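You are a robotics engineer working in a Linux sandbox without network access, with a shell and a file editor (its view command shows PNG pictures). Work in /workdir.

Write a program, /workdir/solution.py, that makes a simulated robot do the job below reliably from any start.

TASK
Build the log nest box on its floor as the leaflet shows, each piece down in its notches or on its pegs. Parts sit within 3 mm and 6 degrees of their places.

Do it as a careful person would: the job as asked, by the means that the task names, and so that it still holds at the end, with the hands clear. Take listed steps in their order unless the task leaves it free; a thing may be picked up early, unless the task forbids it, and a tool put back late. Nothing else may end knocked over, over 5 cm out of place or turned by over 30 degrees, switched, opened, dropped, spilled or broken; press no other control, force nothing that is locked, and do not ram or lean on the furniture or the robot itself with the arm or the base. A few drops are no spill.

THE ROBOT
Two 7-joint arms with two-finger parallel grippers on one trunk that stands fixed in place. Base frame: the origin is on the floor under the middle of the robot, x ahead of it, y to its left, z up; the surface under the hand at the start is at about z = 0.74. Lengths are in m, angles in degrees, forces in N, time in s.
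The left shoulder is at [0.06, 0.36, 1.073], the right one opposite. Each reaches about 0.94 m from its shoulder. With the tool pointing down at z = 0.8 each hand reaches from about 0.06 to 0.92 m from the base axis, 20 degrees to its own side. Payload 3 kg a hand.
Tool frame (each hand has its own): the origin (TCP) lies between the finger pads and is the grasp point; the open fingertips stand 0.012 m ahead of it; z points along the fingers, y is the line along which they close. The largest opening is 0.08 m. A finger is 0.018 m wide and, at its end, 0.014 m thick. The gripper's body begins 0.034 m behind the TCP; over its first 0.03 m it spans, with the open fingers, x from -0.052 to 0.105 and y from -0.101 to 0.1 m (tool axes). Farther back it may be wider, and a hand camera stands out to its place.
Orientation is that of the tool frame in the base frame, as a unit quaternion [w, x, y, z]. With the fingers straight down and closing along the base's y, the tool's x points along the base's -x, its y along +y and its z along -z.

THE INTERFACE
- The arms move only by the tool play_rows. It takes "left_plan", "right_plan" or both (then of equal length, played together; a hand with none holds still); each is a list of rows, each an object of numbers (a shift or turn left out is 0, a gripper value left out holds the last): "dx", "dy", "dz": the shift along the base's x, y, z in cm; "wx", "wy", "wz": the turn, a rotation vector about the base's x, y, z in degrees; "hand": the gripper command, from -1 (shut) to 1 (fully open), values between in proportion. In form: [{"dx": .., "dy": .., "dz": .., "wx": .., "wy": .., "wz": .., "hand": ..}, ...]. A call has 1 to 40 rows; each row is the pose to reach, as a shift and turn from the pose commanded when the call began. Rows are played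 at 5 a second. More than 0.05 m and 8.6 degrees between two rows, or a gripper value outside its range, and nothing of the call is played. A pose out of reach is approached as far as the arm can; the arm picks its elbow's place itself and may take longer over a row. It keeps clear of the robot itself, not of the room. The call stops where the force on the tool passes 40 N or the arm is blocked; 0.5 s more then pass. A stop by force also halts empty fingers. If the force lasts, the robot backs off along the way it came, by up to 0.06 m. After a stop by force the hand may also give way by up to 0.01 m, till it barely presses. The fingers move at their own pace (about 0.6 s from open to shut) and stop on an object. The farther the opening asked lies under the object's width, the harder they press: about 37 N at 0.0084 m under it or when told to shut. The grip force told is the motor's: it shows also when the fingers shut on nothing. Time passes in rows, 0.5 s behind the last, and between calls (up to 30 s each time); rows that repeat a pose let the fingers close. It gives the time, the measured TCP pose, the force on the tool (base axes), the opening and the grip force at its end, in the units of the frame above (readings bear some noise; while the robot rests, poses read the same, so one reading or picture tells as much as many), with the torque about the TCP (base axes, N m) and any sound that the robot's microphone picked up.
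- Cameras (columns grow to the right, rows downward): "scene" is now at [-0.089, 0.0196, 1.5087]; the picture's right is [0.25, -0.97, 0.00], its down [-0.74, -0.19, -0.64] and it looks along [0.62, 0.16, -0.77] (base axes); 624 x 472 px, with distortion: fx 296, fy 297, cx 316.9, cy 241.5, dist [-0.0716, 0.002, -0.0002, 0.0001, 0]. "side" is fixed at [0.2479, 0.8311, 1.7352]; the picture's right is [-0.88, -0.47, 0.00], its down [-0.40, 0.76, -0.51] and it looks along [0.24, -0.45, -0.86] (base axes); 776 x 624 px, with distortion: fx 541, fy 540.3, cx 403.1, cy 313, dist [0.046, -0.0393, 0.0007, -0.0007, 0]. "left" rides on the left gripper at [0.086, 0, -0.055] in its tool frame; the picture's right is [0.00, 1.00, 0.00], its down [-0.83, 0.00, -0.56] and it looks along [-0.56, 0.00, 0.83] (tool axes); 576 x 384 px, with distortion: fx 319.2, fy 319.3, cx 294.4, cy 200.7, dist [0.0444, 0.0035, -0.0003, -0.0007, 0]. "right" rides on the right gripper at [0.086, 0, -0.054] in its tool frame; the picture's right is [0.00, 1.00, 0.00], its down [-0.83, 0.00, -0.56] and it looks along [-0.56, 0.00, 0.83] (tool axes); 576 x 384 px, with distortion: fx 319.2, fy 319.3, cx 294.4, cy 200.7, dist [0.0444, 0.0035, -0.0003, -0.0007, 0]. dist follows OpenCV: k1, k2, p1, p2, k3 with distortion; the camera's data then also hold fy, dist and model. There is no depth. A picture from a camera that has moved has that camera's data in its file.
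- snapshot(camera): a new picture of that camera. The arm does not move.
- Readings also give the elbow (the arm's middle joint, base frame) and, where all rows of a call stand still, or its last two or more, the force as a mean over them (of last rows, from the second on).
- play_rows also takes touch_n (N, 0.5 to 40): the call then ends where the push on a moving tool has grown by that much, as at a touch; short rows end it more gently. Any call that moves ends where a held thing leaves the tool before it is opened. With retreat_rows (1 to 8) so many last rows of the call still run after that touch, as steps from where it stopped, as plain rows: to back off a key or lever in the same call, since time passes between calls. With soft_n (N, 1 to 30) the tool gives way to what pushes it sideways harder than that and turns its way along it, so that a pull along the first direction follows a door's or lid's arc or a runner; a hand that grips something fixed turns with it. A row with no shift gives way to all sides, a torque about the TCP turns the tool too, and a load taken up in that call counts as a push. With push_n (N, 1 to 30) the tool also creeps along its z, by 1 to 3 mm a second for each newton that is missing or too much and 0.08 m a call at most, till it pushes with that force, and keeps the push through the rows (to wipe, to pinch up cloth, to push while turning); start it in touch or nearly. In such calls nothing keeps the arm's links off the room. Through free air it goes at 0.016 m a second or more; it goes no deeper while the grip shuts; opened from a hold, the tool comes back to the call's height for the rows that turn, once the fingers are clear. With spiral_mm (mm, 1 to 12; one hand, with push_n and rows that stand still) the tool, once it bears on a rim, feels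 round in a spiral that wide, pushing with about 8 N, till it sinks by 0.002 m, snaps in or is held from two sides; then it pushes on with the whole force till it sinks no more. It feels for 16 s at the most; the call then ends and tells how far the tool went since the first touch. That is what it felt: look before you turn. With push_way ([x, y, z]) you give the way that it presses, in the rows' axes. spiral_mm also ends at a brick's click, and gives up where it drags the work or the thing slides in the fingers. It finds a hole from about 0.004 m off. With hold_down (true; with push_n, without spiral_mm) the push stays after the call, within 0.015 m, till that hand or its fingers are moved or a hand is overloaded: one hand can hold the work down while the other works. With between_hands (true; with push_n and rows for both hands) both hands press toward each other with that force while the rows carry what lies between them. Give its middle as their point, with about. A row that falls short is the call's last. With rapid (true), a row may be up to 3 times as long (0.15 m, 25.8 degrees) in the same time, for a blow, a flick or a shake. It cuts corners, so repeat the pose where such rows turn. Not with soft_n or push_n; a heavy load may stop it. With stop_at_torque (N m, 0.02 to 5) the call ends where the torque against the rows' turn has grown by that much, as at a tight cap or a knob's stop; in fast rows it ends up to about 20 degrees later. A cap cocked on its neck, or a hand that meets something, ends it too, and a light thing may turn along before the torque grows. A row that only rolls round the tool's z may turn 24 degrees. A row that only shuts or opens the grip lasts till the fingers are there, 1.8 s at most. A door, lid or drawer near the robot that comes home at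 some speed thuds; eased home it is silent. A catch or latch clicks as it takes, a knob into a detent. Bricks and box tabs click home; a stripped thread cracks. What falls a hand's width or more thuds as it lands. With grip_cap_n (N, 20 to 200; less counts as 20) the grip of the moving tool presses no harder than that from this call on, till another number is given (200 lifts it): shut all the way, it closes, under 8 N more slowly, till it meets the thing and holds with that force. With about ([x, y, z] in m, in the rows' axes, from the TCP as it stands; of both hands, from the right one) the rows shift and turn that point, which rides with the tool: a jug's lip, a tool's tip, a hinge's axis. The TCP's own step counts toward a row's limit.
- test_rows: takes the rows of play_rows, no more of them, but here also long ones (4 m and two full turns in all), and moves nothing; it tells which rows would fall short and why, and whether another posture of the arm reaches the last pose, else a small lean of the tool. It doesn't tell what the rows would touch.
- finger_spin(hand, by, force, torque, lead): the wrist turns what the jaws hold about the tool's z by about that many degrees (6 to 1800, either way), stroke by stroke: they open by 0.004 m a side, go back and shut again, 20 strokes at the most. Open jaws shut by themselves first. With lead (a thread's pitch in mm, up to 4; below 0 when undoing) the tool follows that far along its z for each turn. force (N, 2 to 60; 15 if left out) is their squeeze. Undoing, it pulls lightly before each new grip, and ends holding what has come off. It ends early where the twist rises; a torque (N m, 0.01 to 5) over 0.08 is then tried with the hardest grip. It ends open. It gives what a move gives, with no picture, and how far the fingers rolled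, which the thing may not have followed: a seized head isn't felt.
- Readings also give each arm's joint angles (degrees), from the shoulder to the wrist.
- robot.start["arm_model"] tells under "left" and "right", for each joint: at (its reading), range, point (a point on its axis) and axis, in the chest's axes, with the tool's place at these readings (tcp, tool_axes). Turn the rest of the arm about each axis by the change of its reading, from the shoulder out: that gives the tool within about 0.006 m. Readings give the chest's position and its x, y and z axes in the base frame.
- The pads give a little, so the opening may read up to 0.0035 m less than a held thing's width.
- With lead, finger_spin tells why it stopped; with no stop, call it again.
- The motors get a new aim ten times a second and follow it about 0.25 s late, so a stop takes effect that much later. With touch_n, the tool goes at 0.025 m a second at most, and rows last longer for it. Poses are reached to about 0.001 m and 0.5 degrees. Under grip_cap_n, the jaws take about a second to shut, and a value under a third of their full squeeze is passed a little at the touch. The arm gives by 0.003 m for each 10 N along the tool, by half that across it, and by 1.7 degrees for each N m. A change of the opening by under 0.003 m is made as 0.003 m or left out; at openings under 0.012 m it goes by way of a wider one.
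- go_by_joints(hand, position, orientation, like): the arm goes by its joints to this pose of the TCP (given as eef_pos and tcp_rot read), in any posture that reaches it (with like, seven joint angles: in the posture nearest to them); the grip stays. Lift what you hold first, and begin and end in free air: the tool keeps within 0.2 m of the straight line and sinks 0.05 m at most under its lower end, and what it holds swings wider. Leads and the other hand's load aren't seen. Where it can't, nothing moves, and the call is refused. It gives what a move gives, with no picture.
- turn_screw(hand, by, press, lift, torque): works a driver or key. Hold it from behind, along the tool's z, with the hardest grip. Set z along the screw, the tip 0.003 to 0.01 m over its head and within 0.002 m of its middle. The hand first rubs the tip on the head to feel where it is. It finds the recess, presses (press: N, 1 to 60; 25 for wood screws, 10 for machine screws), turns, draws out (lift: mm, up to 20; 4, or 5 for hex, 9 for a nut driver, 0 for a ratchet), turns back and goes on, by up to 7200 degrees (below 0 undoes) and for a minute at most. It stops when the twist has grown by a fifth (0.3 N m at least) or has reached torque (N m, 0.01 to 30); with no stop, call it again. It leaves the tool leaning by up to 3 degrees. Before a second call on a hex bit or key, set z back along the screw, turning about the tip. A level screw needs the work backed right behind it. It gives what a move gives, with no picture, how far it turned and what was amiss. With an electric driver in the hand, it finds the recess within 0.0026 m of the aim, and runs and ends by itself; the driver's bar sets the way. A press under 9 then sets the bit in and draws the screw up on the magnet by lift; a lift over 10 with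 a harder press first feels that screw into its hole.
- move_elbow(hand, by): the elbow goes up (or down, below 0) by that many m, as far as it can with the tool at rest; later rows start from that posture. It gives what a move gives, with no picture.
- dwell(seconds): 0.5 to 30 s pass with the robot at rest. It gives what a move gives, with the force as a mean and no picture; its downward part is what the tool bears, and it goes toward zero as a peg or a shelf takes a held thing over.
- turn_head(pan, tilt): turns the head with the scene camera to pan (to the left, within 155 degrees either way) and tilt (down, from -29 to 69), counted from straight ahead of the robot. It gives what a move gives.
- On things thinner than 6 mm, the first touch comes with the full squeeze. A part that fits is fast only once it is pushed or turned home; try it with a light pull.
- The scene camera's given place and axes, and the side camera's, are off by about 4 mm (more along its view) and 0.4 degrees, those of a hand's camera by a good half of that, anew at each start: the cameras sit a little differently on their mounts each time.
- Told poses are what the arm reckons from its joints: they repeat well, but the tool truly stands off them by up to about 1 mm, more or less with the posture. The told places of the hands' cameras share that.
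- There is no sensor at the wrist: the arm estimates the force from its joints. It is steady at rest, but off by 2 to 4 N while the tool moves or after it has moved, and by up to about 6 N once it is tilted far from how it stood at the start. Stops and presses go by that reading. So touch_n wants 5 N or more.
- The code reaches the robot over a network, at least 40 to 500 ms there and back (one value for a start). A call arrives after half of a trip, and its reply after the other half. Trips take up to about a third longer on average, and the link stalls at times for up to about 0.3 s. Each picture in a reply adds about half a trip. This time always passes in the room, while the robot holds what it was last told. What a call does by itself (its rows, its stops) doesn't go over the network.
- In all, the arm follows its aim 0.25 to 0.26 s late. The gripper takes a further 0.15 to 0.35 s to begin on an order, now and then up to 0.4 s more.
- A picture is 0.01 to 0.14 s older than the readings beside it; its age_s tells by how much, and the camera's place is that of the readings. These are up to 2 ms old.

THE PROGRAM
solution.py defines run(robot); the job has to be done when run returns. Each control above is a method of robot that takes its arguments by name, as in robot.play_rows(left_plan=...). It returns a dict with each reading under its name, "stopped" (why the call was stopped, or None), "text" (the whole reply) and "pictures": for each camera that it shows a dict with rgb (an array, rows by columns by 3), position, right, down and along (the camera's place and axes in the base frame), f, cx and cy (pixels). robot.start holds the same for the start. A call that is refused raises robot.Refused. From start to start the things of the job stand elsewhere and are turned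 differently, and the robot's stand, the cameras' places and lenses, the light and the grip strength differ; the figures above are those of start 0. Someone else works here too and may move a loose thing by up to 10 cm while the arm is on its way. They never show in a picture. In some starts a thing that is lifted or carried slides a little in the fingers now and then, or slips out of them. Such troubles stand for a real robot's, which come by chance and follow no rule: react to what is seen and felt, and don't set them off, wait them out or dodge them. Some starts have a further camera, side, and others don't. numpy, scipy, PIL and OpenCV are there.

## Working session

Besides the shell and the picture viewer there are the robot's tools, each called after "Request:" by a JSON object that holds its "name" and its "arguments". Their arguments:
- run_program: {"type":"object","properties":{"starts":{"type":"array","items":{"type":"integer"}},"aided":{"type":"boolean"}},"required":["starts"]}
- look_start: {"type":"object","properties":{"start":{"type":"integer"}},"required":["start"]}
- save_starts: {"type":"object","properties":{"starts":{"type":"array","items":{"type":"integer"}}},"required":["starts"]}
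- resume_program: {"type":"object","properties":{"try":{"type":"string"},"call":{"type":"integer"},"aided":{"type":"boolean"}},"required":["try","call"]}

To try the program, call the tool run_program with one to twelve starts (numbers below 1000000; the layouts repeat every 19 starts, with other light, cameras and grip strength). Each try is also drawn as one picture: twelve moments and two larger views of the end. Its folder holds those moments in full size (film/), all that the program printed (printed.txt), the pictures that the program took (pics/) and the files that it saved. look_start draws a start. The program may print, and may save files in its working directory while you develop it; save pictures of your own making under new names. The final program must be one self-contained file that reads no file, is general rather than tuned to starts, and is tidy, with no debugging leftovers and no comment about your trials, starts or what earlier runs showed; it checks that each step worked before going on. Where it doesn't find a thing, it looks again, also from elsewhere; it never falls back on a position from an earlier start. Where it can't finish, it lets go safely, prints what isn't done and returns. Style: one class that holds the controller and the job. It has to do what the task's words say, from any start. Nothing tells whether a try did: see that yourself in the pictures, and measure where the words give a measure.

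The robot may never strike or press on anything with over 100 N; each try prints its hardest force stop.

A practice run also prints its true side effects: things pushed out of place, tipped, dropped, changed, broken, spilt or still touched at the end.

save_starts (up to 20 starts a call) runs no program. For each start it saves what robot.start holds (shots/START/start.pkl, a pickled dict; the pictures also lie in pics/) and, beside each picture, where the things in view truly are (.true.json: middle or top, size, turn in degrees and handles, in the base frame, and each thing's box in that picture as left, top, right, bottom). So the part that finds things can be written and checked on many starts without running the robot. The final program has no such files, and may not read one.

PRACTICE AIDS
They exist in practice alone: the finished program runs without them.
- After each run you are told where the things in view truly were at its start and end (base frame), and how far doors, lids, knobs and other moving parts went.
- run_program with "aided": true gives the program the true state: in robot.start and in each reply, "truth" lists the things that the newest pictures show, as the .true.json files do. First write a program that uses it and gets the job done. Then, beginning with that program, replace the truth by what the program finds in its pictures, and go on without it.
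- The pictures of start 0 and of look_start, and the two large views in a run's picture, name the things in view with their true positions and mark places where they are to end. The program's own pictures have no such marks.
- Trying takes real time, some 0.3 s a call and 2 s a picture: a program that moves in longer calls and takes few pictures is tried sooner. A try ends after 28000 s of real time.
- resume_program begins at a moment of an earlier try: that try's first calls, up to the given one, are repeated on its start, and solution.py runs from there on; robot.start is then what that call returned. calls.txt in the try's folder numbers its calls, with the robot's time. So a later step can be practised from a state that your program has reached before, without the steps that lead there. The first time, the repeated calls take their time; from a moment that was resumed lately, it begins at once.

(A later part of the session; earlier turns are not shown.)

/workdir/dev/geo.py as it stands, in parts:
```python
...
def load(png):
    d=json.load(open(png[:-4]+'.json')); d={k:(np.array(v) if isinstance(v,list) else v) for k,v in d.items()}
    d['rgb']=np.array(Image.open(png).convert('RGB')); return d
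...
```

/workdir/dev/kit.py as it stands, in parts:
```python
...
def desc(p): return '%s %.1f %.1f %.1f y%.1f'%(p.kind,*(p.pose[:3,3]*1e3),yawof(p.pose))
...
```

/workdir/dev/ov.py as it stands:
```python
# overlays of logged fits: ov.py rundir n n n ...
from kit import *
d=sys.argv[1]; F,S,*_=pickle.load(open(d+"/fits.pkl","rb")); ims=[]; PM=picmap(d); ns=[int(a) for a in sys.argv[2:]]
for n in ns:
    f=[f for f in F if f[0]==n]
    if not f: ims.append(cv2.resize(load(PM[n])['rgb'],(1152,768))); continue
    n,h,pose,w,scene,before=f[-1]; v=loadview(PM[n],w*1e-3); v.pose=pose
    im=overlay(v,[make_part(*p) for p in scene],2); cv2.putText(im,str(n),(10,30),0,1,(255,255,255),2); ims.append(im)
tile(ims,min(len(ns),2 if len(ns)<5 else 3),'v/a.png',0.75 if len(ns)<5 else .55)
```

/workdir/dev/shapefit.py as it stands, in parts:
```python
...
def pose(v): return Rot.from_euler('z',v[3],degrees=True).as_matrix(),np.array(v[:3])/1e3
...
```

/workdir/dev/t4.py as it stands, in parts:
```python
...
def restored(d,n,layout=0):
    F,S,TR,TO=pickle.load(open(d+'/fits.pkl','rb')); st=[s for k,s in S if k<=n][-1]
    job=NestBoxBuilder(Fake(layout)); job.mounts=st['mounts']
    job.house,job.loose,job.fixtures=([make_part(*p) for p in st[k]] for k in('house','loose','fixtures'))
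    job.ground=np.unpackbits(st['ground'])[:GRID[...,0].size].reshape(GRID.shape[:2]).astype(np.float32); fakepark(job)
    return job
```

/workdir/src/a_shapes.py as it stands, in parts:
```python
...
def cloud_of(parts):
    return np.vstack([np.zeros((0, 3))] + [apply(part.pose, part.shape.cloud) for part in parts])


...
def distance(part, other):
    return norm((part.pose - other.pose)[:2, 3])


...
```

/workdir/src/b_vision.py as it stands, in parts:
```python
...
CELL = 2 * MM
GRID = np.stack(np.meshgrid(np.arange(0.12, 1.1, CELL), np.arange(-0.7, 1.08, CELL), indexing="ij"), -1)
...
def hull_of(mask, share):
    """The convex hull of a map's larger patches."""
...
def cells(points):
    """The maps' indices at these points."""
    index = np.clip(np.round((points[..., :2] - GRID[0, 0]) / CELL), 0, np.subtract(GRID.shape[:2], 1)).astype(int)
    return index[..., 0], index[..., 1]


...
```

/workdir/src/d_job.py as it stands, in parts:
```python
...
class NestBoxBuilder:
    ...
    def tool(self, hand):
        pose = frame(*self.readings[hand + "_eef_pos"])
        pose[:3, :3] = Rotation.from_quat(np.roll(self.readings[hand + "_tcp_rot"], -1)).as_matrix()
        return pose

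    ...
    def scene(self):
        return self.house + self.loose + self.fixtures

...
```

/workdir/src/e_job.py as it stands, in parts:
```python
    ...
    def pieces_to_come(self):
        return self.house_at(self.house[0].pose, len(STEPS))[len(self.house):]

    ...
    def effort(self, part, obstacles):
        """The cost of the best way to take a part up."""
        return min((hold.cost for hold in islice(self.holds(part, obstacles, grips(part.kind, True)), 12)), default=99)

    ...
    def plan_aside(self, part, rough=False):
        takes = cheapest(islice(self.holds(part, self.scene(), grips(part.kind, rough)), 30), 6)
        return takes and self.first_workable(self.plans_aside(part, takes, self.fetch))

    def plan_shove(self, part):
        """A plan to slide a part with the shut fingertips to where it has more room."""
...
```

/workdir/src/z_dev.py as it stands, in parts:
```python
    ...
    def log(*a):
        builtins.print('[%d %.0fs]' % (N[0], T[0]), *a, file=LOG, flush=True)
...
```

View /workdir/runs/030_start56/film.png

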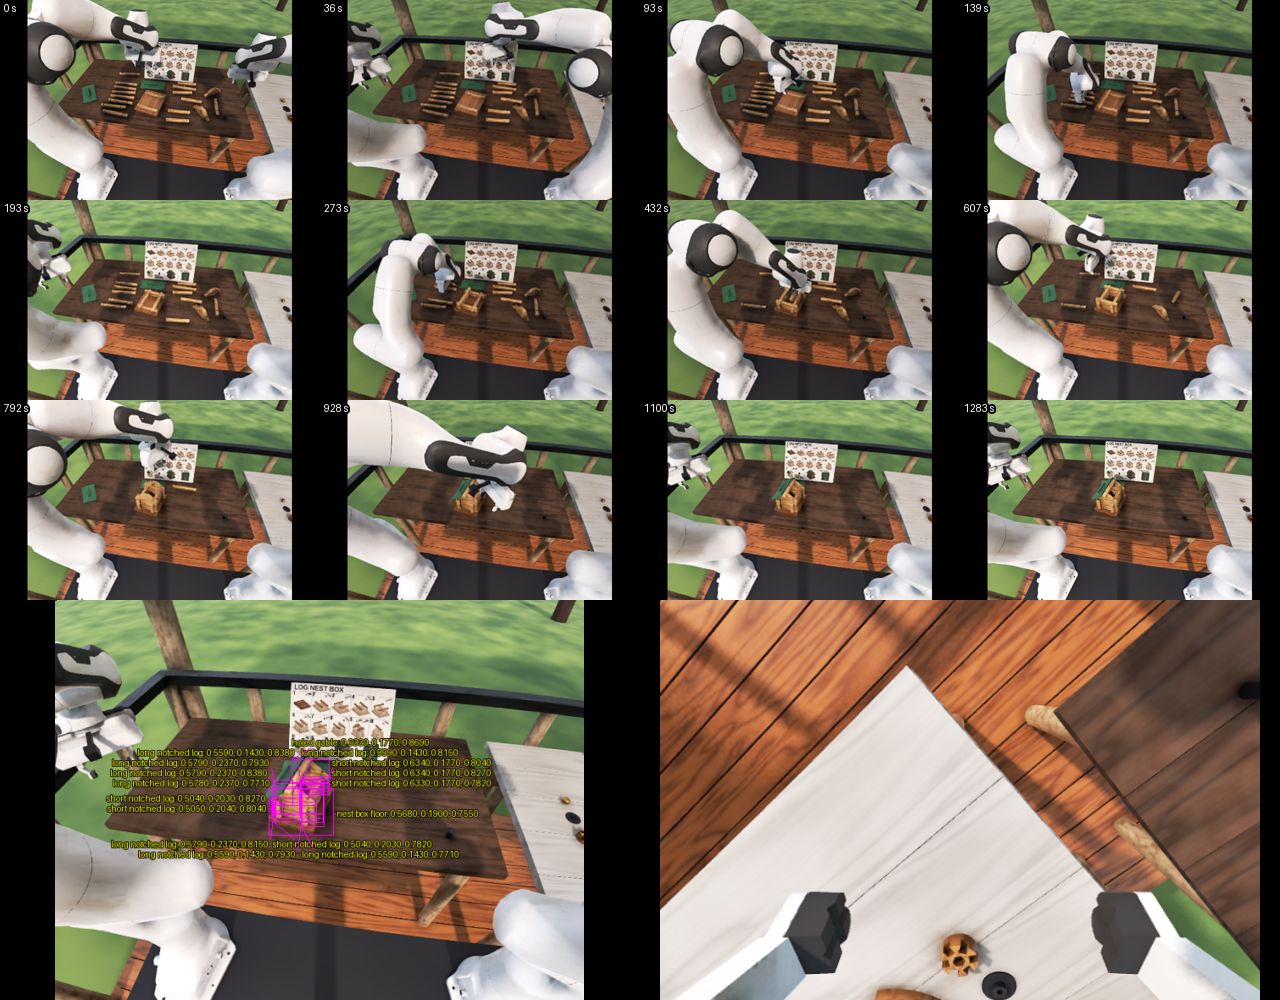

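View /workdir/runs/030_start61/film.png

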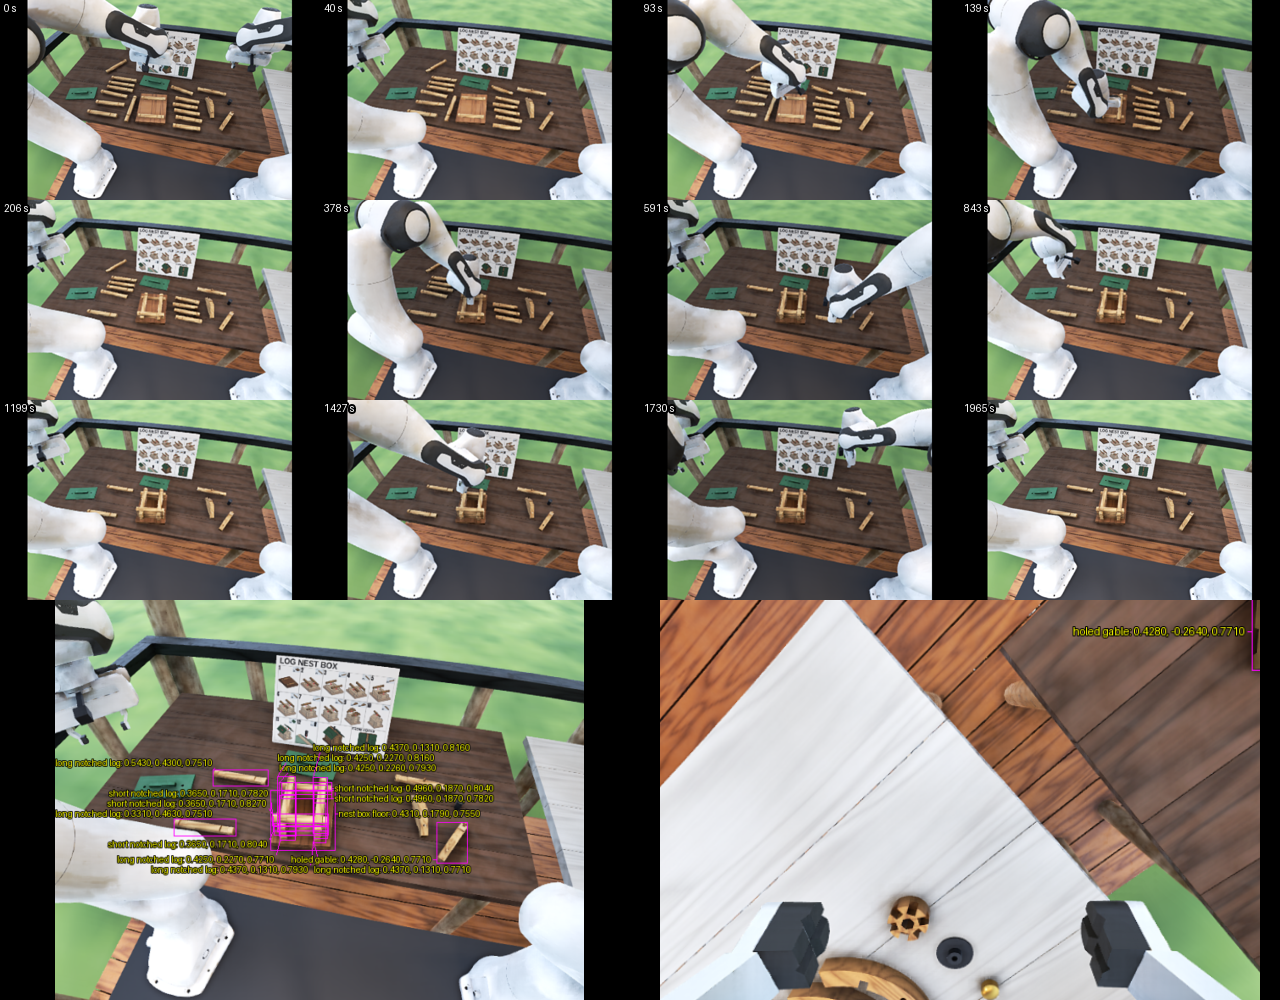

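```bash
cd /workdir; grep -h "left the tool" runs/0[123]*/log.txt | wc -l; for d in runs/0[123]*_start*; do [ -f $d/log.txt ] && grep -q DROP $d/log.txt || { [ -f $d/log.txt ] && grep -B8 "left the tool" $d/log.txt | grep "== step\|left the tool" | cut -c1-230 | sed "s|^|$(basename $d) |; s/stopped in//; s/the held thing left the tool; the commanded pose is now the measured one//"; }; done | cut -c1-190
```

```text
39
010_start1 [127 268s] == step 5 build left long log [0.786 0.631] cost 5.7 open 38 grip [-18.    0.    4.5   0.    0.    0. ] 2s
010_start1 [133 286s] STOP left  row 4 (left hand):  [0.7227, 0.5185, 0.852] [-1.3, 0.6, -0.1] 0.0 {}
010_start3 [120 280s] == step 4 build left short log [0.663 0.04 ] cost 5.5 open 38 grip [-3.   0.   4.5  0.   0.   0. ] 1s
010_start3 [125 294s] STOP left  row 6 (left hand):  [0.6623, 0.043, 0.8094] [-1.3, -0.9, -0.1] 0.0 {}
010_start6 [166 334s] == step 9 build left long log [0.484 0.388] cost 6.6 open 32 grip [-18.    0.    4.5   0.    0.    0. ] 1s
010_start6 [171 347s] STOP left  row 8 (left hand):  [0.4828, 0.4052, 0.8458] [0.0, -0.8, 0.5] 0.0 {}
010_start7 [55 109s] == step 2 build left long log [0.591 0.465] cost 6.6 open 38 grip [-18.    0.    4.5   0.    0.    0. ] 1s
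010_start7 [61 123s] STOP left  row 7 (left hand):  [0.4597, 0.3116, 0.8457] [2.2, -1.7, 0.3] 0.0 {}
010_start7 [148 290s] == step 6 build left long log [0.368 0.477] cost 8.0 open 38 grip [-18.    0.    4.5   0.    0.    0. ] 1s
010_start7 [153 306s] STOP left  row 8 (left hand):  [0.3658, 0.4603, 0.8448] [0.0, -0.8, -0.7] 0.0 {}
010_start7 [432 806s] == step 19 ASIDE left roof [0.472 0.697] cost 1.7 open 30 grip [ 0.   0.  19.5  0.   0.   0. ] 3s
010_start7 [441 828s] STOP left  row 6 (left hand):  [0.4579, 0.5977, 0.7793] [0.3, -1.9, 1.5] 0.0 {}
010_start7 [852 1222s] == step 19 ASIDE left roof [0.456 0.475] cost 1.6 open 30 grip [ 0.   0.  19.5  0.   0.   0. ] 2s
010_start7 [857 1233s] STOP left  row 6 (left hand):  [0.4568, 0.4761, 0.8253] [-1.4, -2.0, 1.0] 0.0 {}
010_start7 [1141 1515s] == step 19 ASIDE left roof [0.456 0.476] cost 1.6 open 30 grip [ 0.   0.  19.5  0.   0.   0. ] 2s
010_start7 [1146 1527s] STOP left  row 7 (left hand):  [0.4558, 0.4751, 0.8483] [0.3, -0.1, -1.8] 0.0 {}
010_start7 [1504 1874s] == step 19 ASIDE left roof [0.456 0.475] cost 1.6 open 30 grip [ 0.   0.  19.5  0.   0.   0. ] 2s
010_start7 [1509 1885s] STOP left  row 7 (left hand):  [0.4549, 0.4751, 0.8438] [0.3, -1.3, -1.9] 0.0 {}
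014_start26 [322 692s] == step 17 build_in right ridge [ 0.635 -0.046] -> [0.405 0.236] cost 6.4 open 38 grip [-18.    0.    4.5   0.    0.    0. ] 0s
014_start26 [327 705s] STOP right  row 8 (right hand):  [0.625, -0.0599, 0.8451] [-1.9, -1.1, -0.6] 0.0 {}
019_start28 [58 935s] == step 14 build_in left long log [0.787 0.367] -> [0.488 0.181] cost 10.8 open 38 grip [-30.3   0.    6.1   0.  -12.    0. ] 0s
019_start28 [63 951s] STOP left  row 8 (left hand):  [0.7825, 0.4169, 0.8452] [-1.8, 1.7, 0.8] 0.0 {}
020_start43 [54 130s] == step 2 build_in left long log [0.484 0.336] -> [0.531 0.072] cost 7.9 open 32 grip [-18.    0.    4.5   0.    0.    0. ] 5s
020_start43 [59 147s] STOP left  row 5 (left hand):  [0.4845, 0.3548, 0.8055] [1.6, 1.1, 0.9] 0.0 {}
020_start43 [92 218s] == step 2 build_in left long log [0.734 0.33 ] -> [0.53  0.073] cost 8.0 open 38 grip [-18.    0.    4.5   0.    0.    0. ] 4s
020_start43 [97 232s] STOP left  row 7 (left hand):  [0.7347, 0.311, 0.8398] [-0.3, 2.0, -2.7] 0.0 {}
020_start43 [130 300s] == step 2 build_in left long log [0.534 0.336] -> [0.53  0.073] cost 8.0 open 32 grip [-18.    0.    4.5   0.    0.    0. ] 3s
020_start43 [135 314s] STOP left  row 8 (left hand):  [0.5345, 0.356, 0.8458] [0.5, -0.4, -0.9] 0.0 {}
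020_start46 [168 347s] == step 10 fetch left long log [0.496 0.535] -> [0.696 0.5  ] cost 21.8 open 29 grip [-18.    2.6   9.  -16.    0.    0. ] 3s
020_start46 [173 362s] STOP left  row 7 (left hand):  [0.471, 0.5173, 0.84] [-0.7, -0.8, -0.3] 0.0 {}
020_start46 [301 597s] == step 14 fetch left long log [0.875 0.63 ] -> [0.768 0.572] cost 28.7 open 29 grip [-85.    3.9  10.7 -20.    0.    0. ] 1s
020_start46 [316 628s] == step 14 build_in left long log [0.768 0.572] -> [0.592 0.33 ] cost 7.1 open 38 grip [-18.    0.    4.5   0.    0.    0. ] 1s
020_start46 [321 639s] STOP left  row 5 (left hand):  [0.7523, 0.5642, 0.7995] [-0.6, 0.7, -0.5] 0.0 {}
020_start46 [383 757s] == step 16 build_in left gable [ 0.53  -0.072] -> [0.661 0.289] cost 6.7 open 38 grip [ 0.  0. 51.  0.  0.  0.] 0s
020_start46 [388 770s] STOP left  row 7 (left hand):  [0.5301, -0.0712, 0.8781] [-0.8, 0.0, -0.5] 0.0 {}
027_start48 [196 444s] == step 9 build_in left long log [0.68  0.364] -> [0.583 0.162] cost 8.2 open 32 grip [-18.    0.    4.5   0.    0.    0. ] 2s
027_start48 [201 460s] STOP left  row 8 (left hand):  [0.6817, 0.3815, 0.8446] [1.8, 0.3, 0.9] 0.0 {}
027_start48 [249 552s] == step 10 build_in left long log [0.586 0.334] -> [0.577 0.067] cost 9.4 open 32 grip [-30.    0.    4.5   0.    0.    0. ] 1s
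027_start48 [254 567s] STOP left  row 8 (left hand):  [0.5844, 0.304, 0.846] [1.0, 0.4, 2.3] 0.0 {}
027_start48 [527 1132s] STOP right  row 13 (right hand):  [0.5284, -0.0523, 0.8346] [-1.2, -1.9, 0.1] 0.0 {'heard': 'thud, thud'}
027_start48 [558 1174s] == step 20 build_in right chimney [ 0.451 -0.335] -> [0.58  0.114] cost 19.9 open 36 grip [ 6.5  0.  17.8  0.  60.   0. ] 0s
027_start48 [564 1213s] STOP right  row 10 (right hand):  [0.5482, -0.1976, 0.9126] [-1.8, -2.2, -0.1] 0.0 {}
027_start55 [91 207s] == step 2 hand_over left long log [0.579 0.334] -> [0.46 0.  ] cost 2.6 open 32 grip [-18.    4.5   0.  -90.    0.    0. ] 1s
027_start55 [107 254s] STOP right  row 20 (right hand):  [0.6479, -0.4678, 0.8273] [-1.8, 0.2, -2.6] 0.0 {'heard': 'thud'}
027_start70 [273 566s] == step 15 build_in left gable [ 0.487 -0.197] -> [0.621 0.123] cost 6.2 open 38 grip [ 0.  0. 51.  0.  0.  0.] 0s
027_start70 [279 580s] STOP left  row 5 (left hand):  [0.5689, -0.0628, 0.9143] [1.4, -0.7, 1.2] 0.0 {'heard': 'thud'}
027_start70 [418 848s] == step 18 fetch left roof [0.793 0.202] -> [0.696 0.428] cost 3.4 open 30 grip [ 0.   0.  19.5  0.   0.   0. ] 1s
027_start70 [423 861s] STOP left  row 5 (left hand):  [0.7929, 0.2036, 0.8083] [-0.1, 0.6, 1.0] 0.0 {}
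030_start49 [181 437s] == step 10 build_in left long log [0.379 0.402] -> [0.375 0.145] cost 8.6 open 38 grip [-18.    0.    4.5   0.    0.    0. ] 1s
030_start49 [187 451s] STOP left  row 4 (left hand):  [0.3868, 0.3658, 0.876] [0.4, 0.5, -1.1] 0.0 {}
030_start57 [135 312s] == step 5 fetch left roof [0.734 0.175] -> [0.792 0.62 ] cost 4.2 open 30 grip [-15.    0.   19.5   0.    0.    0. ] 1s
030_start57 [148 340s] == step 5 build_in left long log [0.48  0.511] -> [0.544 0.175] cost 7.8 open 38 grip [-18.    0.    4.5   0.    0.    0. ] 3s
030_start57 [153 357s] STOP left  row 7 (left hand):  [0.48, 0.4929, 0.8311] [-0.3, -0.8, 0.3] 0.0 {}
030_start58 [54 133s] == step 2 build_in left long log [0.769 0.475] -> [0.53  0.201] cost 7.8 open 38 grip [-18.    0.    4.5   0.    0.    0. ] 3s
030_start58 [59 150s] STOP left  row 8 (left hand):  [0.7666, 0.457, 0.8455] [-0.5, 0.6, 2.4] 0.0 {}
030_start58 [92 224s] == step 2 build_in left long log [0.433 0.498] -> [0.53  0.201] cost 7.9 open 38 grip [-18.    0.    4.5   0.    0.    0. ] 4s
030_start58 [97 236s] STOP left  row 7 (left hand):  [0.4325, 0.4798, 0.8435] [-0.2, -0.1, 0.1] 0.0 {}
030_start58 [357 855s] == step 16 build_in right gable [ 0.632 -0.244] -> [0.467 0.253] cost 6.5 open 38 grip [ 0.  0. 51.  0.  0.  0.] 0s
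030_start58 [362 869s] STOP right  row 6 (right hand):  [0.6316, -0.2449, 0.8505] [1.4, 1.1, -2.4] 0.0 {}
030_start58 [457 1080s] == step 19 build_in left roof [0.763 0.22 ] -> [0.528 0.196] cost 7.4 open 30 grip [-28.    0.   19.5   0.    0.    0. ] 1s
030_start58 [463 1097s] STOP left  row 5 (left hand):  [0.7608, 0.2439, 0.9995] [0.3, -0.5, 1.5] 0.0 {'heard': 'thud'}
030_start59 [228 531s] == step 9 fetch left roof [0.767 0.098] -> [0.504 0.62 ] cost 6.8 open 30 grip [15.   0.  19.5  0.   0.   0. ] 1s
030_start59 [233 545s] STOP left  row 6 (left hand):  [0.7676, 0.083, 0.8131] [-1.2, 0.9, 0.3] 0.0 {}
030_start60 [54 139s] == step 2 build_in left long log [0.585 0.491] -> [0.581 0.215] cost 7.2 open 38 grip [-18.    0.    4.5   0.    0.    0. ] 4s
030_start60 [59 158s] STOP left  row 8 (left hand):  [0.5826, 0.4727, 0.8453] [0.7, 0.4, -0.2] 0.0 {}
030_start60 [92 233s] == step 2 build_in left long log [0.759 0.426] -> [0.581 0.215] cost 7.2 open 38 grip [-18.    0.    4.5   0.    0.    0. ] 4s
030_start60 [97 249s] STOP left  row 8 (left hand):  [0.7543, 0.4085, 0.844] [0.5, 1.4, -0.6] 0.0 {}
030_start61 [84 185s] == step 4 build_in left short log [ 0.339 -0.039] -> [0.495 0.186] cost 7.0 open 38 grip [-3.   0.   4.5  0.   0.   0. ] 3s
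030_start61 [89 198s] STOP left  row 8 (left hand):  [0.3396, -0.0347, 0.8452] [1.4, -1.8, -0.2] 0.0 {}
030_start61 [243 586s] == step 11 build_in right short log [ 0.394 -0.046] -> [0.364 0.169] cost 6.2 open 38 grip [-3.   0.   4.5  0.   0.   0. ] 1s
030_start61 [248 599s] STOP right  row 6 (right hand):  [0.3938, -0.0502, 0.8259] [-1.5, -2.5, 0.8] 0.0 {}
030_start61 [290 729s] == step 11 fetch left short log [0.534 0.451] -> [0.408 0.404] cost 3.4 open 38 grip [-3.   0.   4.5  0.   0.   0. ] 1s
030_start61 [334 919s] == step 11 build_in right short log [ 0.392 -0.046] -> [0.364 0.169] cost 7.1 open 38 grip [-24.    0.    4.5   0.    0.    0. ] 1s
030_start61 [339 931s] STOP right  row 6 (right hand):  [0.3917, -0.0707, 0.8163] [-0.8, 0.1, 0.2] 0.0 {}
```

```bash
cd /workdir; grep "== step" runs/030_start56/log.txt | cut -c1-150; cat > dev/t34.py <<'EOF'
from t4 import *
for d in sorted(glob.glob('runs/0[23]*_start*')):
    try: job=restored(d,45)
    except Exception as e: continue
    rim=cv2.distanceTransform(hull_of(job.ground>0,0).astype(np.uint8),cv2.DIST_L2,5)*CELL
    D=sorted((round(float(rim[cells(cloud_of([p]))].min()*1e3)),round(float(rim[cells(p.pose[:3,3])]*1e3)),p.kind[:5]) for p in job.loose)
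    xs=GRID[job.ground>0]
    print(d[5:],'x %.2f..%.2f y %.2f..%.2f'%(xs[:,0].min(),xs[:,0].max(),xs[:,1].min(),xs[:,1].max()),D[:5])
EOF
python dev/t34.py
```

```text
[40 93s] == step 1 build_in left long log [0.436 0.415] -> [0.579 0.238] cost 7.4 open 38 grip [-18.    0.    4.5   0.    0.    0. ] 4s
[54 126s] == step 2 build_in left long log [0.594 0.416] -> [0.559 0.143] cost 8.2 open 32 grip [-18.    0.    4.5   0.    0.    0. ] 4s
[68 158s] == step 3 build_in left short log [ 0.514 -0.015] -> [0.634 0.177] cost 6.6 open 38 grip [-3.   0.   4.5  0.   0.   0. ] 2s
[83 193s] == step 4 build_in right short log [ 0.44 -0.01] -> [0.505 0.204] cost 6.6 open 38 grip [-3.   0.   4.5  0.   0.   0. ] 2s
[98 232s] == step 5 build_in left long log [0.642 0.422] -> [0.58  0.238] cost 7.7 open 32 grip [-18.    0.    4.5   0.    0.    0. ] 3s
[112 259s] == step 6 build_in left long log [0.692 0.427] -> [0.56  0.144] cost 8.1 open 32 grip [-18.    0.    4.5   0.    0.    0. ] 2s
[130 300s] == step 7 build_in left short log [ 0.703 -0.03 ] -> [0.635 0.177] cost 8.3 open 38 grip [-3.   0.   4.5  0.   0.   0. ] 2s
[146 339s] == step 8 build_in right short log [ 0.59  -0.279] -> [0.506 0.204] cost 7.5 open 38 grip [-3.   0.   4.5  0.   0.   0. ] 1s
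[165 384s] == step 9 build_in left long log [0.742 0.435] -> [0.58  0.238] cost 7.4 open 38 grip [-18.    0.    4.5   0.    0.    0. ] 2s
[179 414s] == step 10 build_in left long log [0.545 0.416] -> [0.56  0.144] cost 8.1 open 32 grip [-18.    0.    4.5   0.    0.    0. ] 2s
[197 453s] == step 11 build_in left short log [ 0.63  -0.099] -> [0.635 0.177] cost 8.5 open 38 grip [-14.    0.    4.5   0.    0.    0. ] 1s
[213 492s] == step 12 shove right short log [ 0.81  -0.061] -> [ 0.814 -0.121] cost 3.8 open 0 grip [-20.   -2.3  25.8 -22.  -22.  -88. ] 2s
[220 509s] == step 12 fetch right gable [ 0.732 -0.265] -> [ 0.696 -0.292] cost 2.1 open 38 grip [ 0.  0. 51.  0.  0.  0.] 2s
[233 535s] == step 12 fetch right short log [ 0.813 -0.119] -> [ 0.6   -0.004] cost 11.8 open 38 grip [25.8  0.   7.4  0.  32.   0. ] 2s
[246 564s] == step 12 build_in right short log [ 0.599 -0.003] -> [0.506 0.204] cost 7.9 open 38 grip [-24.    0.    4.5   0.    0.    0. ] 1s
[265 613s] == step 13 build_in left long log [0.496 0.45 ] -> [0.58  0.238] cost 7.0 open 38 grip [-18.    0.    4.5   0.    0.    0. ] 1s
[279 642s] == step 14 fetch left long log [0.873 0.445] -> [0.816 0.428] cost 19.9 open 32 grip [-18.   -1.6   7.5  12.    0.    0. ] 1s
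[292 673s] == step 14 build_in left long log [0.816 0.428] -> [0.56  0.144] cost 7.4 open 38 grip [-18.    0.    4.5   0.    0.    0. ] 1s
[310 709s] == step 15 build_in left gable [ 0.524 -0.167] -> [0.635 0.177] cost 6.9 open 38 grip [ 0.  0. 51.  0.  0.  0.] 0s
[325 744s] == step 16 build_in right gable [ 0.696 -0.292] -> [0.506 0.204] cost 6.4 open 38 grip [ 0.  0. 51.  0.  0.  0.] 0s
[345 798s] == step 17 build_in right ridge [ 0.758 -0.042] -> [0.57  0.191] cost 9.9 open 38 grip [-18.3   0.    6.1   0.  -12.    0. ] 0s
[360 836s] == step 18 build_in left roof [0.599 0.705] -> [0.581 0.243] cost 6.0 open 30 grip [ 0.   0.  19.5  0.   0.   0. ] 0s
020_start38 x 0.33..1.06 y -0.50..0.92 [(24, 42, 'long '), (32, 86, 'short'), (66, 142, 'gable'), (78, 154, 'gable'), (88, 182, 'roof')]
020_start39 x 0.37..1.10 y -0.46..0.99 [(44, 60, 'short'), (46, 62, 'long '), (96, 172, 'gable'), (98, 112, 'short'), (104, 116, 'long ')]
020_start40 x 0.37..1.10 y -0.61..0.80 [(20, 32, 'chimn'), (26, 42, 'short'), (32, 108, 'short'), (36, 52, 'long '), (94, 112, 'long ')]
020_start41 x 0.37..1.10 y -0.45..0.96 [(18, 44, 'long '), (38, 50, 'short'), (40, 80, 'gable'), (52, 156, 'roof'), (88, 102, 'long ')]
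020_start42 x 0.28..1.01 y -0.51..0.92 [(30, 124, 'long '), (40, 54, 'long '), (50, 64, 'short'), (80, 150, 'gable'), (106, 118, 'short')]
020_start43 x 0.37..1.10 y -0.61..0.80 [(10, 22, 'chimn'), (28, 60, 'gable'), (34, 48, 'long '), (34, 142, 'roof'), (54, 68, 'short')]
020_start44 x 0.37..1.10 y -0.56..0.86 [(30, 52, 'long '), (62, 134, 'short'), (62, 138, 'gable'), (62, 162, 'roof'), (90, 108, 'short')]
020_start46 x 0.36..1.10 y -0.49..1.02 [(32, 58, 'short'), (32, 84, 'gable'), (38, 62, 'long '), (48, 156, 'roof'), (88, 160, 'gable')]
021_start30 x 0.28..1.00 y -0.56..0.85 [(6, 20, 'short'), (24, 100, 'gable'), (30, 44, 'long '), (54, 66, 'short'), (64, 170, 'roof')]
021_start37 x 0.38..1.10 y -0.57..0.91 [(42, 62, 'long '), (50, 66, 'short'), (84, 150, 'gable'), (107, 200, 'roof'), (108, 122, 'long ')]
021_start38 x 0.33..1.08 y -0.50..0.98 [(24, 42, 'long '), (32, 86, 'short'), (66, 142, 'gable'), (78, 154, 'gable'), (88, 182, 'roof')]
021_start44 x 0.37..1.10 y -0.56..0.85 [(30, 52, 'long '), (62, 134, 'short'), (62, 138, 'gable'), (62, 162, 'roof'), (90, 108, 'short')]
027_start45 x 0.23..0.95 y -0.47..0.96 [(12, 38, 'short'), (24, 36, 'long '), (70, 146, 'gable'), (80, 92, 'short'), (84, 96, 'long ')]
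027_start47 x 0.33..1.05 y -0.56..0.85 [(8, 34, 'short'), (28, 48, 'long '), (86, 132, 'short'), (94, 114, 'long '), (94, 170, 'short')]
027_start48 x 0.37..1.10 y -0.61..0.82 [(24, 36, 'short'), (34, 54, 'long '), (56, 144, 'roof'), (88, 106, 'long '), (102, 120, 'short')]
027_start50 x 0.28..1.00 y -0.51..0.90 [(34, 48, 'short'), (38, 134, 'ridge'), (40, 104, 'gable'), (48, 60, 'long '), (90, 188, 'roof')]
027_start52 x 0.23..0.94 y -0.55..0.86 [(28, 50, 'long '), (28, 54, 'short'), (88, 108, 'long '), (96, 108, 'short'), (104, 184, 'long ')]
027_start53 x 0.33..1.05 y -0.56..0.85 [(36, 48, 'long '), (38, 56, 'short'), (58, 134, 'gable'), (66, 176, 'roof'), (88, 104, 'long ')]
027_start54 x 0.33..1.10 y -0.60..0.86 [(26, 40, 'short'), (34, 48, 'chimn'), (36, 52, 'long '), (88, 100, 'long '), (92, 134, 'gable')]
027_start55 x 0.37..1.10 y -0.60..0.81 [(18, 46, 'long '), (52, 64, 'short'), (52, 128, 'gable'), (52, 128, 'gable'), (56, 132, 'short')]
027_start70 x 0.37..1.10 y -0.50..0.94 [(38, 82, 'short'), (38, 114, 'gable'), (56, 68, 'short'), (56, 70, 'long '), (102, 114, 'short')]
028_start47 x 0.33..1.06 y -0.56..0.85 [(28, 48, 'long '), (94, 170, 'short'), (128, 236, 'roof'), (133, 194, 'gable'), (140, 216, 'gable')]
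029_start48 x 0.38..1.10 y -0.61..0.80 [(442, 453, 'chimn')]
030_start49 x 0.28..1.00 y -0.55..0.85 [(8, 22, 'short'), (26, 102, 'gable'), (32, 44, 'long '), (56, 68, 'short'), (64, 170, 'roof')]
030_start56 x 0.37..1.10 y -0.55..0.91 [(48, 66, 'long '), (52, 68, 'short'), (84, 150, 'gable'), (102, 194, 'roof'), (114, 126, 'long ')]
030_start57 x 0.33..1.07 y -0.50..0.92 [(24, 42, 'long '), (34, 88, 'short'), (68, 144, 'gable'), (80, 156, 'gable'), (88, 182, 'roof')]
030_start58 x 0.37..1.10 y -0.45..0.97 [(42, 58, 'long '), (44, 62, 'short'), (98, 114, 'short'), (98, 174, 'gable'), (100, 112, 'long ')]
030_start59 x 0.38..1.10 y -0.60..0.80 [(18, 30, 'chimn'), (26, 42, 'short'), (28, 104, 'short'), (34, 52, 'long '), (94, 112, 'long ')]
030_start60 x 0.37..1.10 y -0.45..0.99 [(20, 44, 'long '), (38, 52, 'short'), (42, 80, 'gable'), (54, 162, 'roof'), (90, 102, 'long ')]
030_start61 x 0.28..1.00 y -0.52..0.90 [(32, 126, 'long '), (40, 56, 'long '), (52, 66, 'short'), (80, 152, 'gable'), (108, 120, 'short')]
030_start62 x 0.37..1.10 y -0.61..0.80 [(10, 24, 'chimn'), (28, 62, 'gable'), (32, 142, 'roof'), (34, 46, 'long '), (56, 68, 'short')]
```

```bash
cd /workdir; cat > dev/t35.py <<'EOF'
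from t4 import *
d='runs/030_start56'; F,S,TR,TO=pickle.load(open(d+'/fits.pkl','rb'))
for n in [k for k,s in S][:21]:
    job=restored(d,n,18)
    roof=min((p for p in job.loose if p.kind=='roof'),key=lambda p:distance(p,job.house[0]))
    piece=job.pieces_to_come()[0]; grown=job.house+[piece]+job.fixtures
    print(n,len(job.house),desc(roof),'d %.3f'%distance(roof,job.house[0]),'effort grown %.1f fix %.1f scene %.1f'%(job.effort(roof,grown),job.effort(roof,job.fixtures),job.effort(roof,job.scene())),'aside',bool(job.plan_aside(roof)),'rough',bool(job.plan_aside(roof,True)),'shove',bool(job.plan_shove(roof)))
print(desc(job.house[0]),desc(job.fixtures[0]))
EOF
python dev/t35.py
```

```text
39 1 roof 764.3 216.4 740.7 y91.3 d 0.197 effort grown 99.0 fix 99.0 scene 99.0 aside False rough False shove True
53 2 roof 764.3 216.4 740.7 y91.3 d 0.197 effort grown 99.0 fix 99.0 scene 99.0 aside False rough False shove True
67 3 roof 764.3 216.4 740.7 y91.3 d 0.196 effort grown 99.0 fix 99.0 scene 99.0 aside False rough False shove True
81 4 roof 764.3 216.4 740.7 y91.3 d 0.197 effort grown 99.0 fix 99.0 scene 99.0 aside False rough False shove True
96 5 roof 764.3 216.4 740.7 y91.3 d 0.196 effort grown 99.0 fix 99.0 scene 99.0 aside False rough False shove True
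111 6 roof 764.3 216.4 740.7 y91.3 d 0.196 effort grown 99.0 fix 99.0 scene 99.0 aside False rough False shove True
129 7 roof 764.3 216.4 740.7 y91.3 d 0.196 effort grown 99.0 fix 99.0 scene 99.0 aside False rough False shove True
143 8 roof 764.3 216.4 740.7 y91.3 d 0.196 effort grown 99.0 fix 99.0 scene 99.0 aside False rough False shove True
164 9 roof 764.3 216.4 740.7 y91.3 d 0.196 effort grown 99.0 fix 99.0 scene 99.0 aside False rough False shove True
178 10 roof 764.3 216.4 740.7 y91.3 d 0.196 effort grown 99.0 fix 99.0 scene 99.0 aside False rough False shove True
196 11 roof 764.3 216.4 740.7 y91.3 d 0.196 effort grown 99.0 fix 99.0 scene 99.0 aside False rough False shove True
210 12 roof 764.3 216.4 740.7 y91.3 d 0.196 effort grown 99.0 fix 99.0 scene 99.0 aside False rough False shove True
219 12 roof 764.3 216.4 740.7 y91.3 d 0.196 effort grown 99.0 fix 99.0 scene 99.0 aside False rough False shove True
232 12 roof 764.3 216.4 740.7 y91.3 d 0.196 effort grown 99.0 fix 99.0 scene 99.0 aside False rough False shove True
245 12 roof 764.3 216.4 740.7 y91.3 d 0.196 effort grown 99.0 fix 99.0 scene 99.0 aside False rough False shove True
264 13 roof 764.3 216.4 740.7 y91.3 d 0.196 effort grown 99.0 fix 99.0 scene 99.0 aside False rough False shove True
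278 14 roof 764.3 216.4 740.7 y91.3 d 0.196 effort grown 99.0 fix 99.0 scene 99.0 aside False rough False shove True
291 14 roof 764.3 216.4 740.7 y91.3 d 0.196 effort grown 99.0 fix 99.0 scene 99.0 aside False rough False shove False
309 15 roof 764.3 216.4 740.7 y91.3 d 0.196 effort grown 99.0 fix 99.0 scene 99.0 aside False rough False shove True
323 16 roof 764.3 216.4 740.7 y91.3 d 0.195 effort grown 99.0 fix 99.0 scene 99.0 aside False rough False shove True
343 17 roof 764.3 216.4 740.7 y91.3 d 0.196 effort grown 99.0 fix 99.0 scene 99.0 aside False rough False shove True
floor 569.9 190.9 740.0 y168.2 leaflet 842.0 98.0 740.0 y0.0
```

```bash
cd /workdir; cat > dev/t36.py <<'EOF'
from t4 import *
import re
for d in sorted(glob.glob('runs/0[23]*_start*')):
    if not os.path.exists(d+'/log.txt'): continue
    L=open(d+'/log.txt').read()
    if 'DROP' in L: continue
    S=pickle.load(open(d+'/fits.pkl','rb'))[1]
    for m in re.finditer(r'\[(\d+) \d+s\] STOP (\w+) stopped in row (\d+).*left the tool.*?\[(.*?)\]',L):
        n=int(m[1]); a=[s for k,s in S if k<=n]; b=[s for k,s in S if k>n]
        if not a or not b: continue
        A=a[-1]['loose']; B=b[0]['loose']
        new=[(k,p) for k,p in B if not any(k==k2 and norm((p-q)[:3,3])<0.004 for k2,q in A)]
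        gone=[(k,p) for k,p in A if not any(k==k2 and norm((p-q)[:3,3])<0.004 for k2,q in B)]
        f=lambda X:[(k[:5],(p[:3,3]*1e3).round().astype(int).tolist(),round(np.degrees(np.arccos(min(abs(p[2,2]),1))))) for k,p in X]
        print(d[5:],n,'row',m[3],m[4],'gone',f(gone),'new',f(new))
EOF
python dev/t36.py; grep -n "" runs/030_start61/calls.txt | sed -n 86,94p; awk -F'[][ ]' '$2>=84 && $2<=92' runs/030_start61/log.txt | cut -c1-200; python dev/ov.py runs/030_start61 86
```

```text
020_start43 59 row 5 0.4845, 0.3548, 0.8055 gone [] new []
020_start43 97 row 7 0.7347, 0.311, 0.8398 gone [] new []
020_start43 135 row 8 0.5345, 0.356, 0.8458 gone [] new []
020_start46 173 row 7 0.471, 0.5173, 0.84 gone [('long ', [496, 535, 751], 0)] new [('long ', [488, 526, 751], 0)]
020_start46 321 row 5 0.7523, 0.5642, 0.7995 gone [] new []
020_start46 388 row 7 0.5301, -0.0712, 0.8781 gone [('gable', [530, -72, 740], 0)] new [('gable', [521, -80, 740], 0)]
027_start48 201 row 8 0.6817, 0.3815, 0.8446 gone [('long ', [680, 364, 751], 0)] new [('long ', [682, 370, 751], 0)]
027_start48 254 row 8 0.5844, 0.304, 0.846 gone [] new []
027_start48 527 row 13 0.5284, -0.0523, 0.8346 gone [('chimn', [553, -50, 740], 0)] new [('chimn', [451, -335, 750], 86)]
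027_start48 564 row 10 0.5482, -0.1976, 0.9126 gone [('chimn', [451, -335, 750], 86)] new [('chimn', [585, -215, 749], 86)]
027_start55 107 row 20 0.6479, -0.4678, 0.8273 gone [('long ', [579, 334, 751], 90)] new [('long ', [645, -377, 751], 0)]
027_start70 279 row 5 0.5689, -0.0628, 0.9143 gone [('gable', [487, -197, 740], 0)] new [('gable', [542, -116, 740], 0)]
027_start70 423 row 5 0.7929, 0.2036, 0.8083 gone [] new []
030_start49 187 row 4 0.3868, 0.3658, 0.876 gone [('long ', [379, 402, 751], 0)] new [('long ', [384, 383, 751], 0)]
030_start57 153 row 7 0.48, 0.4929, 0.8311 gone [] new []
030_start58 59 row 8 0.7666, 0.457, 0.8455 gone [] new []
030_start58 97 row 7 0.4325, 0.4798, 0.8435 gone [('long ', [433, 498, 751], 0)] new [('long ', [433, 490, 751], 0)]
030_start58 362 row 6 0.6316, -0.2449, 0.8505 gone [] new []
030_start58 463 row 5 0.7608, 0.2439, 0.9995 gone [('roof', [763, 220, 740], 0)] new [('roof', [758, 217, 740], 0)]
030_start59 233 row 6 0.7676, 0.083, 0.8131 gone [] new []
030_start60 59 row 8 0.5826, 0.4727, 0.8453 gone [] new []
030_start60 97 row 8 0.7543, 0.4085, 0.844 gone [] new []
030_start61 89 row 8 0.3396, -0.0347, 0.8452 gone [('short', [339, -39, 751], 0)] new []
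030_start61 248 row 6 0.3938, -0.0502, 0.8259 gone [('long ', [541, 429, 751], 0), ('ridge', [638, -178, 751], 0)] new [('ridge', [541, 429, 751], 0), ('long ', [638, -178, 751], 0), ('short', [534, 451, 771], 27)]
030_start61 339 row 6 0.3917, -0.0707, 0.8163 gone [] new []
86:86 189.9 s snapshot
87:87 194.4 s play_rows
88:88 196.0 s play_rows
89:89 197.9 s play_rows
90:90 199.5 s play_rows
91:91 201.6 s play_rows
92:92 206.5 s play_rows
93:93 206.6 s snapshot
94:94 208.8 s play_rows
[84 185s] == step 4 build_in left short log [ 0.339 -0.039] -> [0.495 0.186] cost 7.0 open 38 grip [-3.   0.   4.5  0.   0.   0. ] 3s
[86 190s]    fit short log [-0.7  0.2  0.2  0.  -0.   0. ] like 0.89 agr 0.90 amt 272 rolled 0.63
[89 198s] STOP left stopped in row 8 (left hand): the held thing left the tool; the commanded pose is now the measured one [0.3396, -0.0347, 0.8452] [1.4, -1.8, -0.2] 0.0 {}
[89 198s] PRINT Piece 4: the short log left the fingers.
[90 200s] STOP left None [0.3396, -0.0348, 0.8453] [1.4, -1.6, -0.1] 0.038 {'heard': 'thud'}
```

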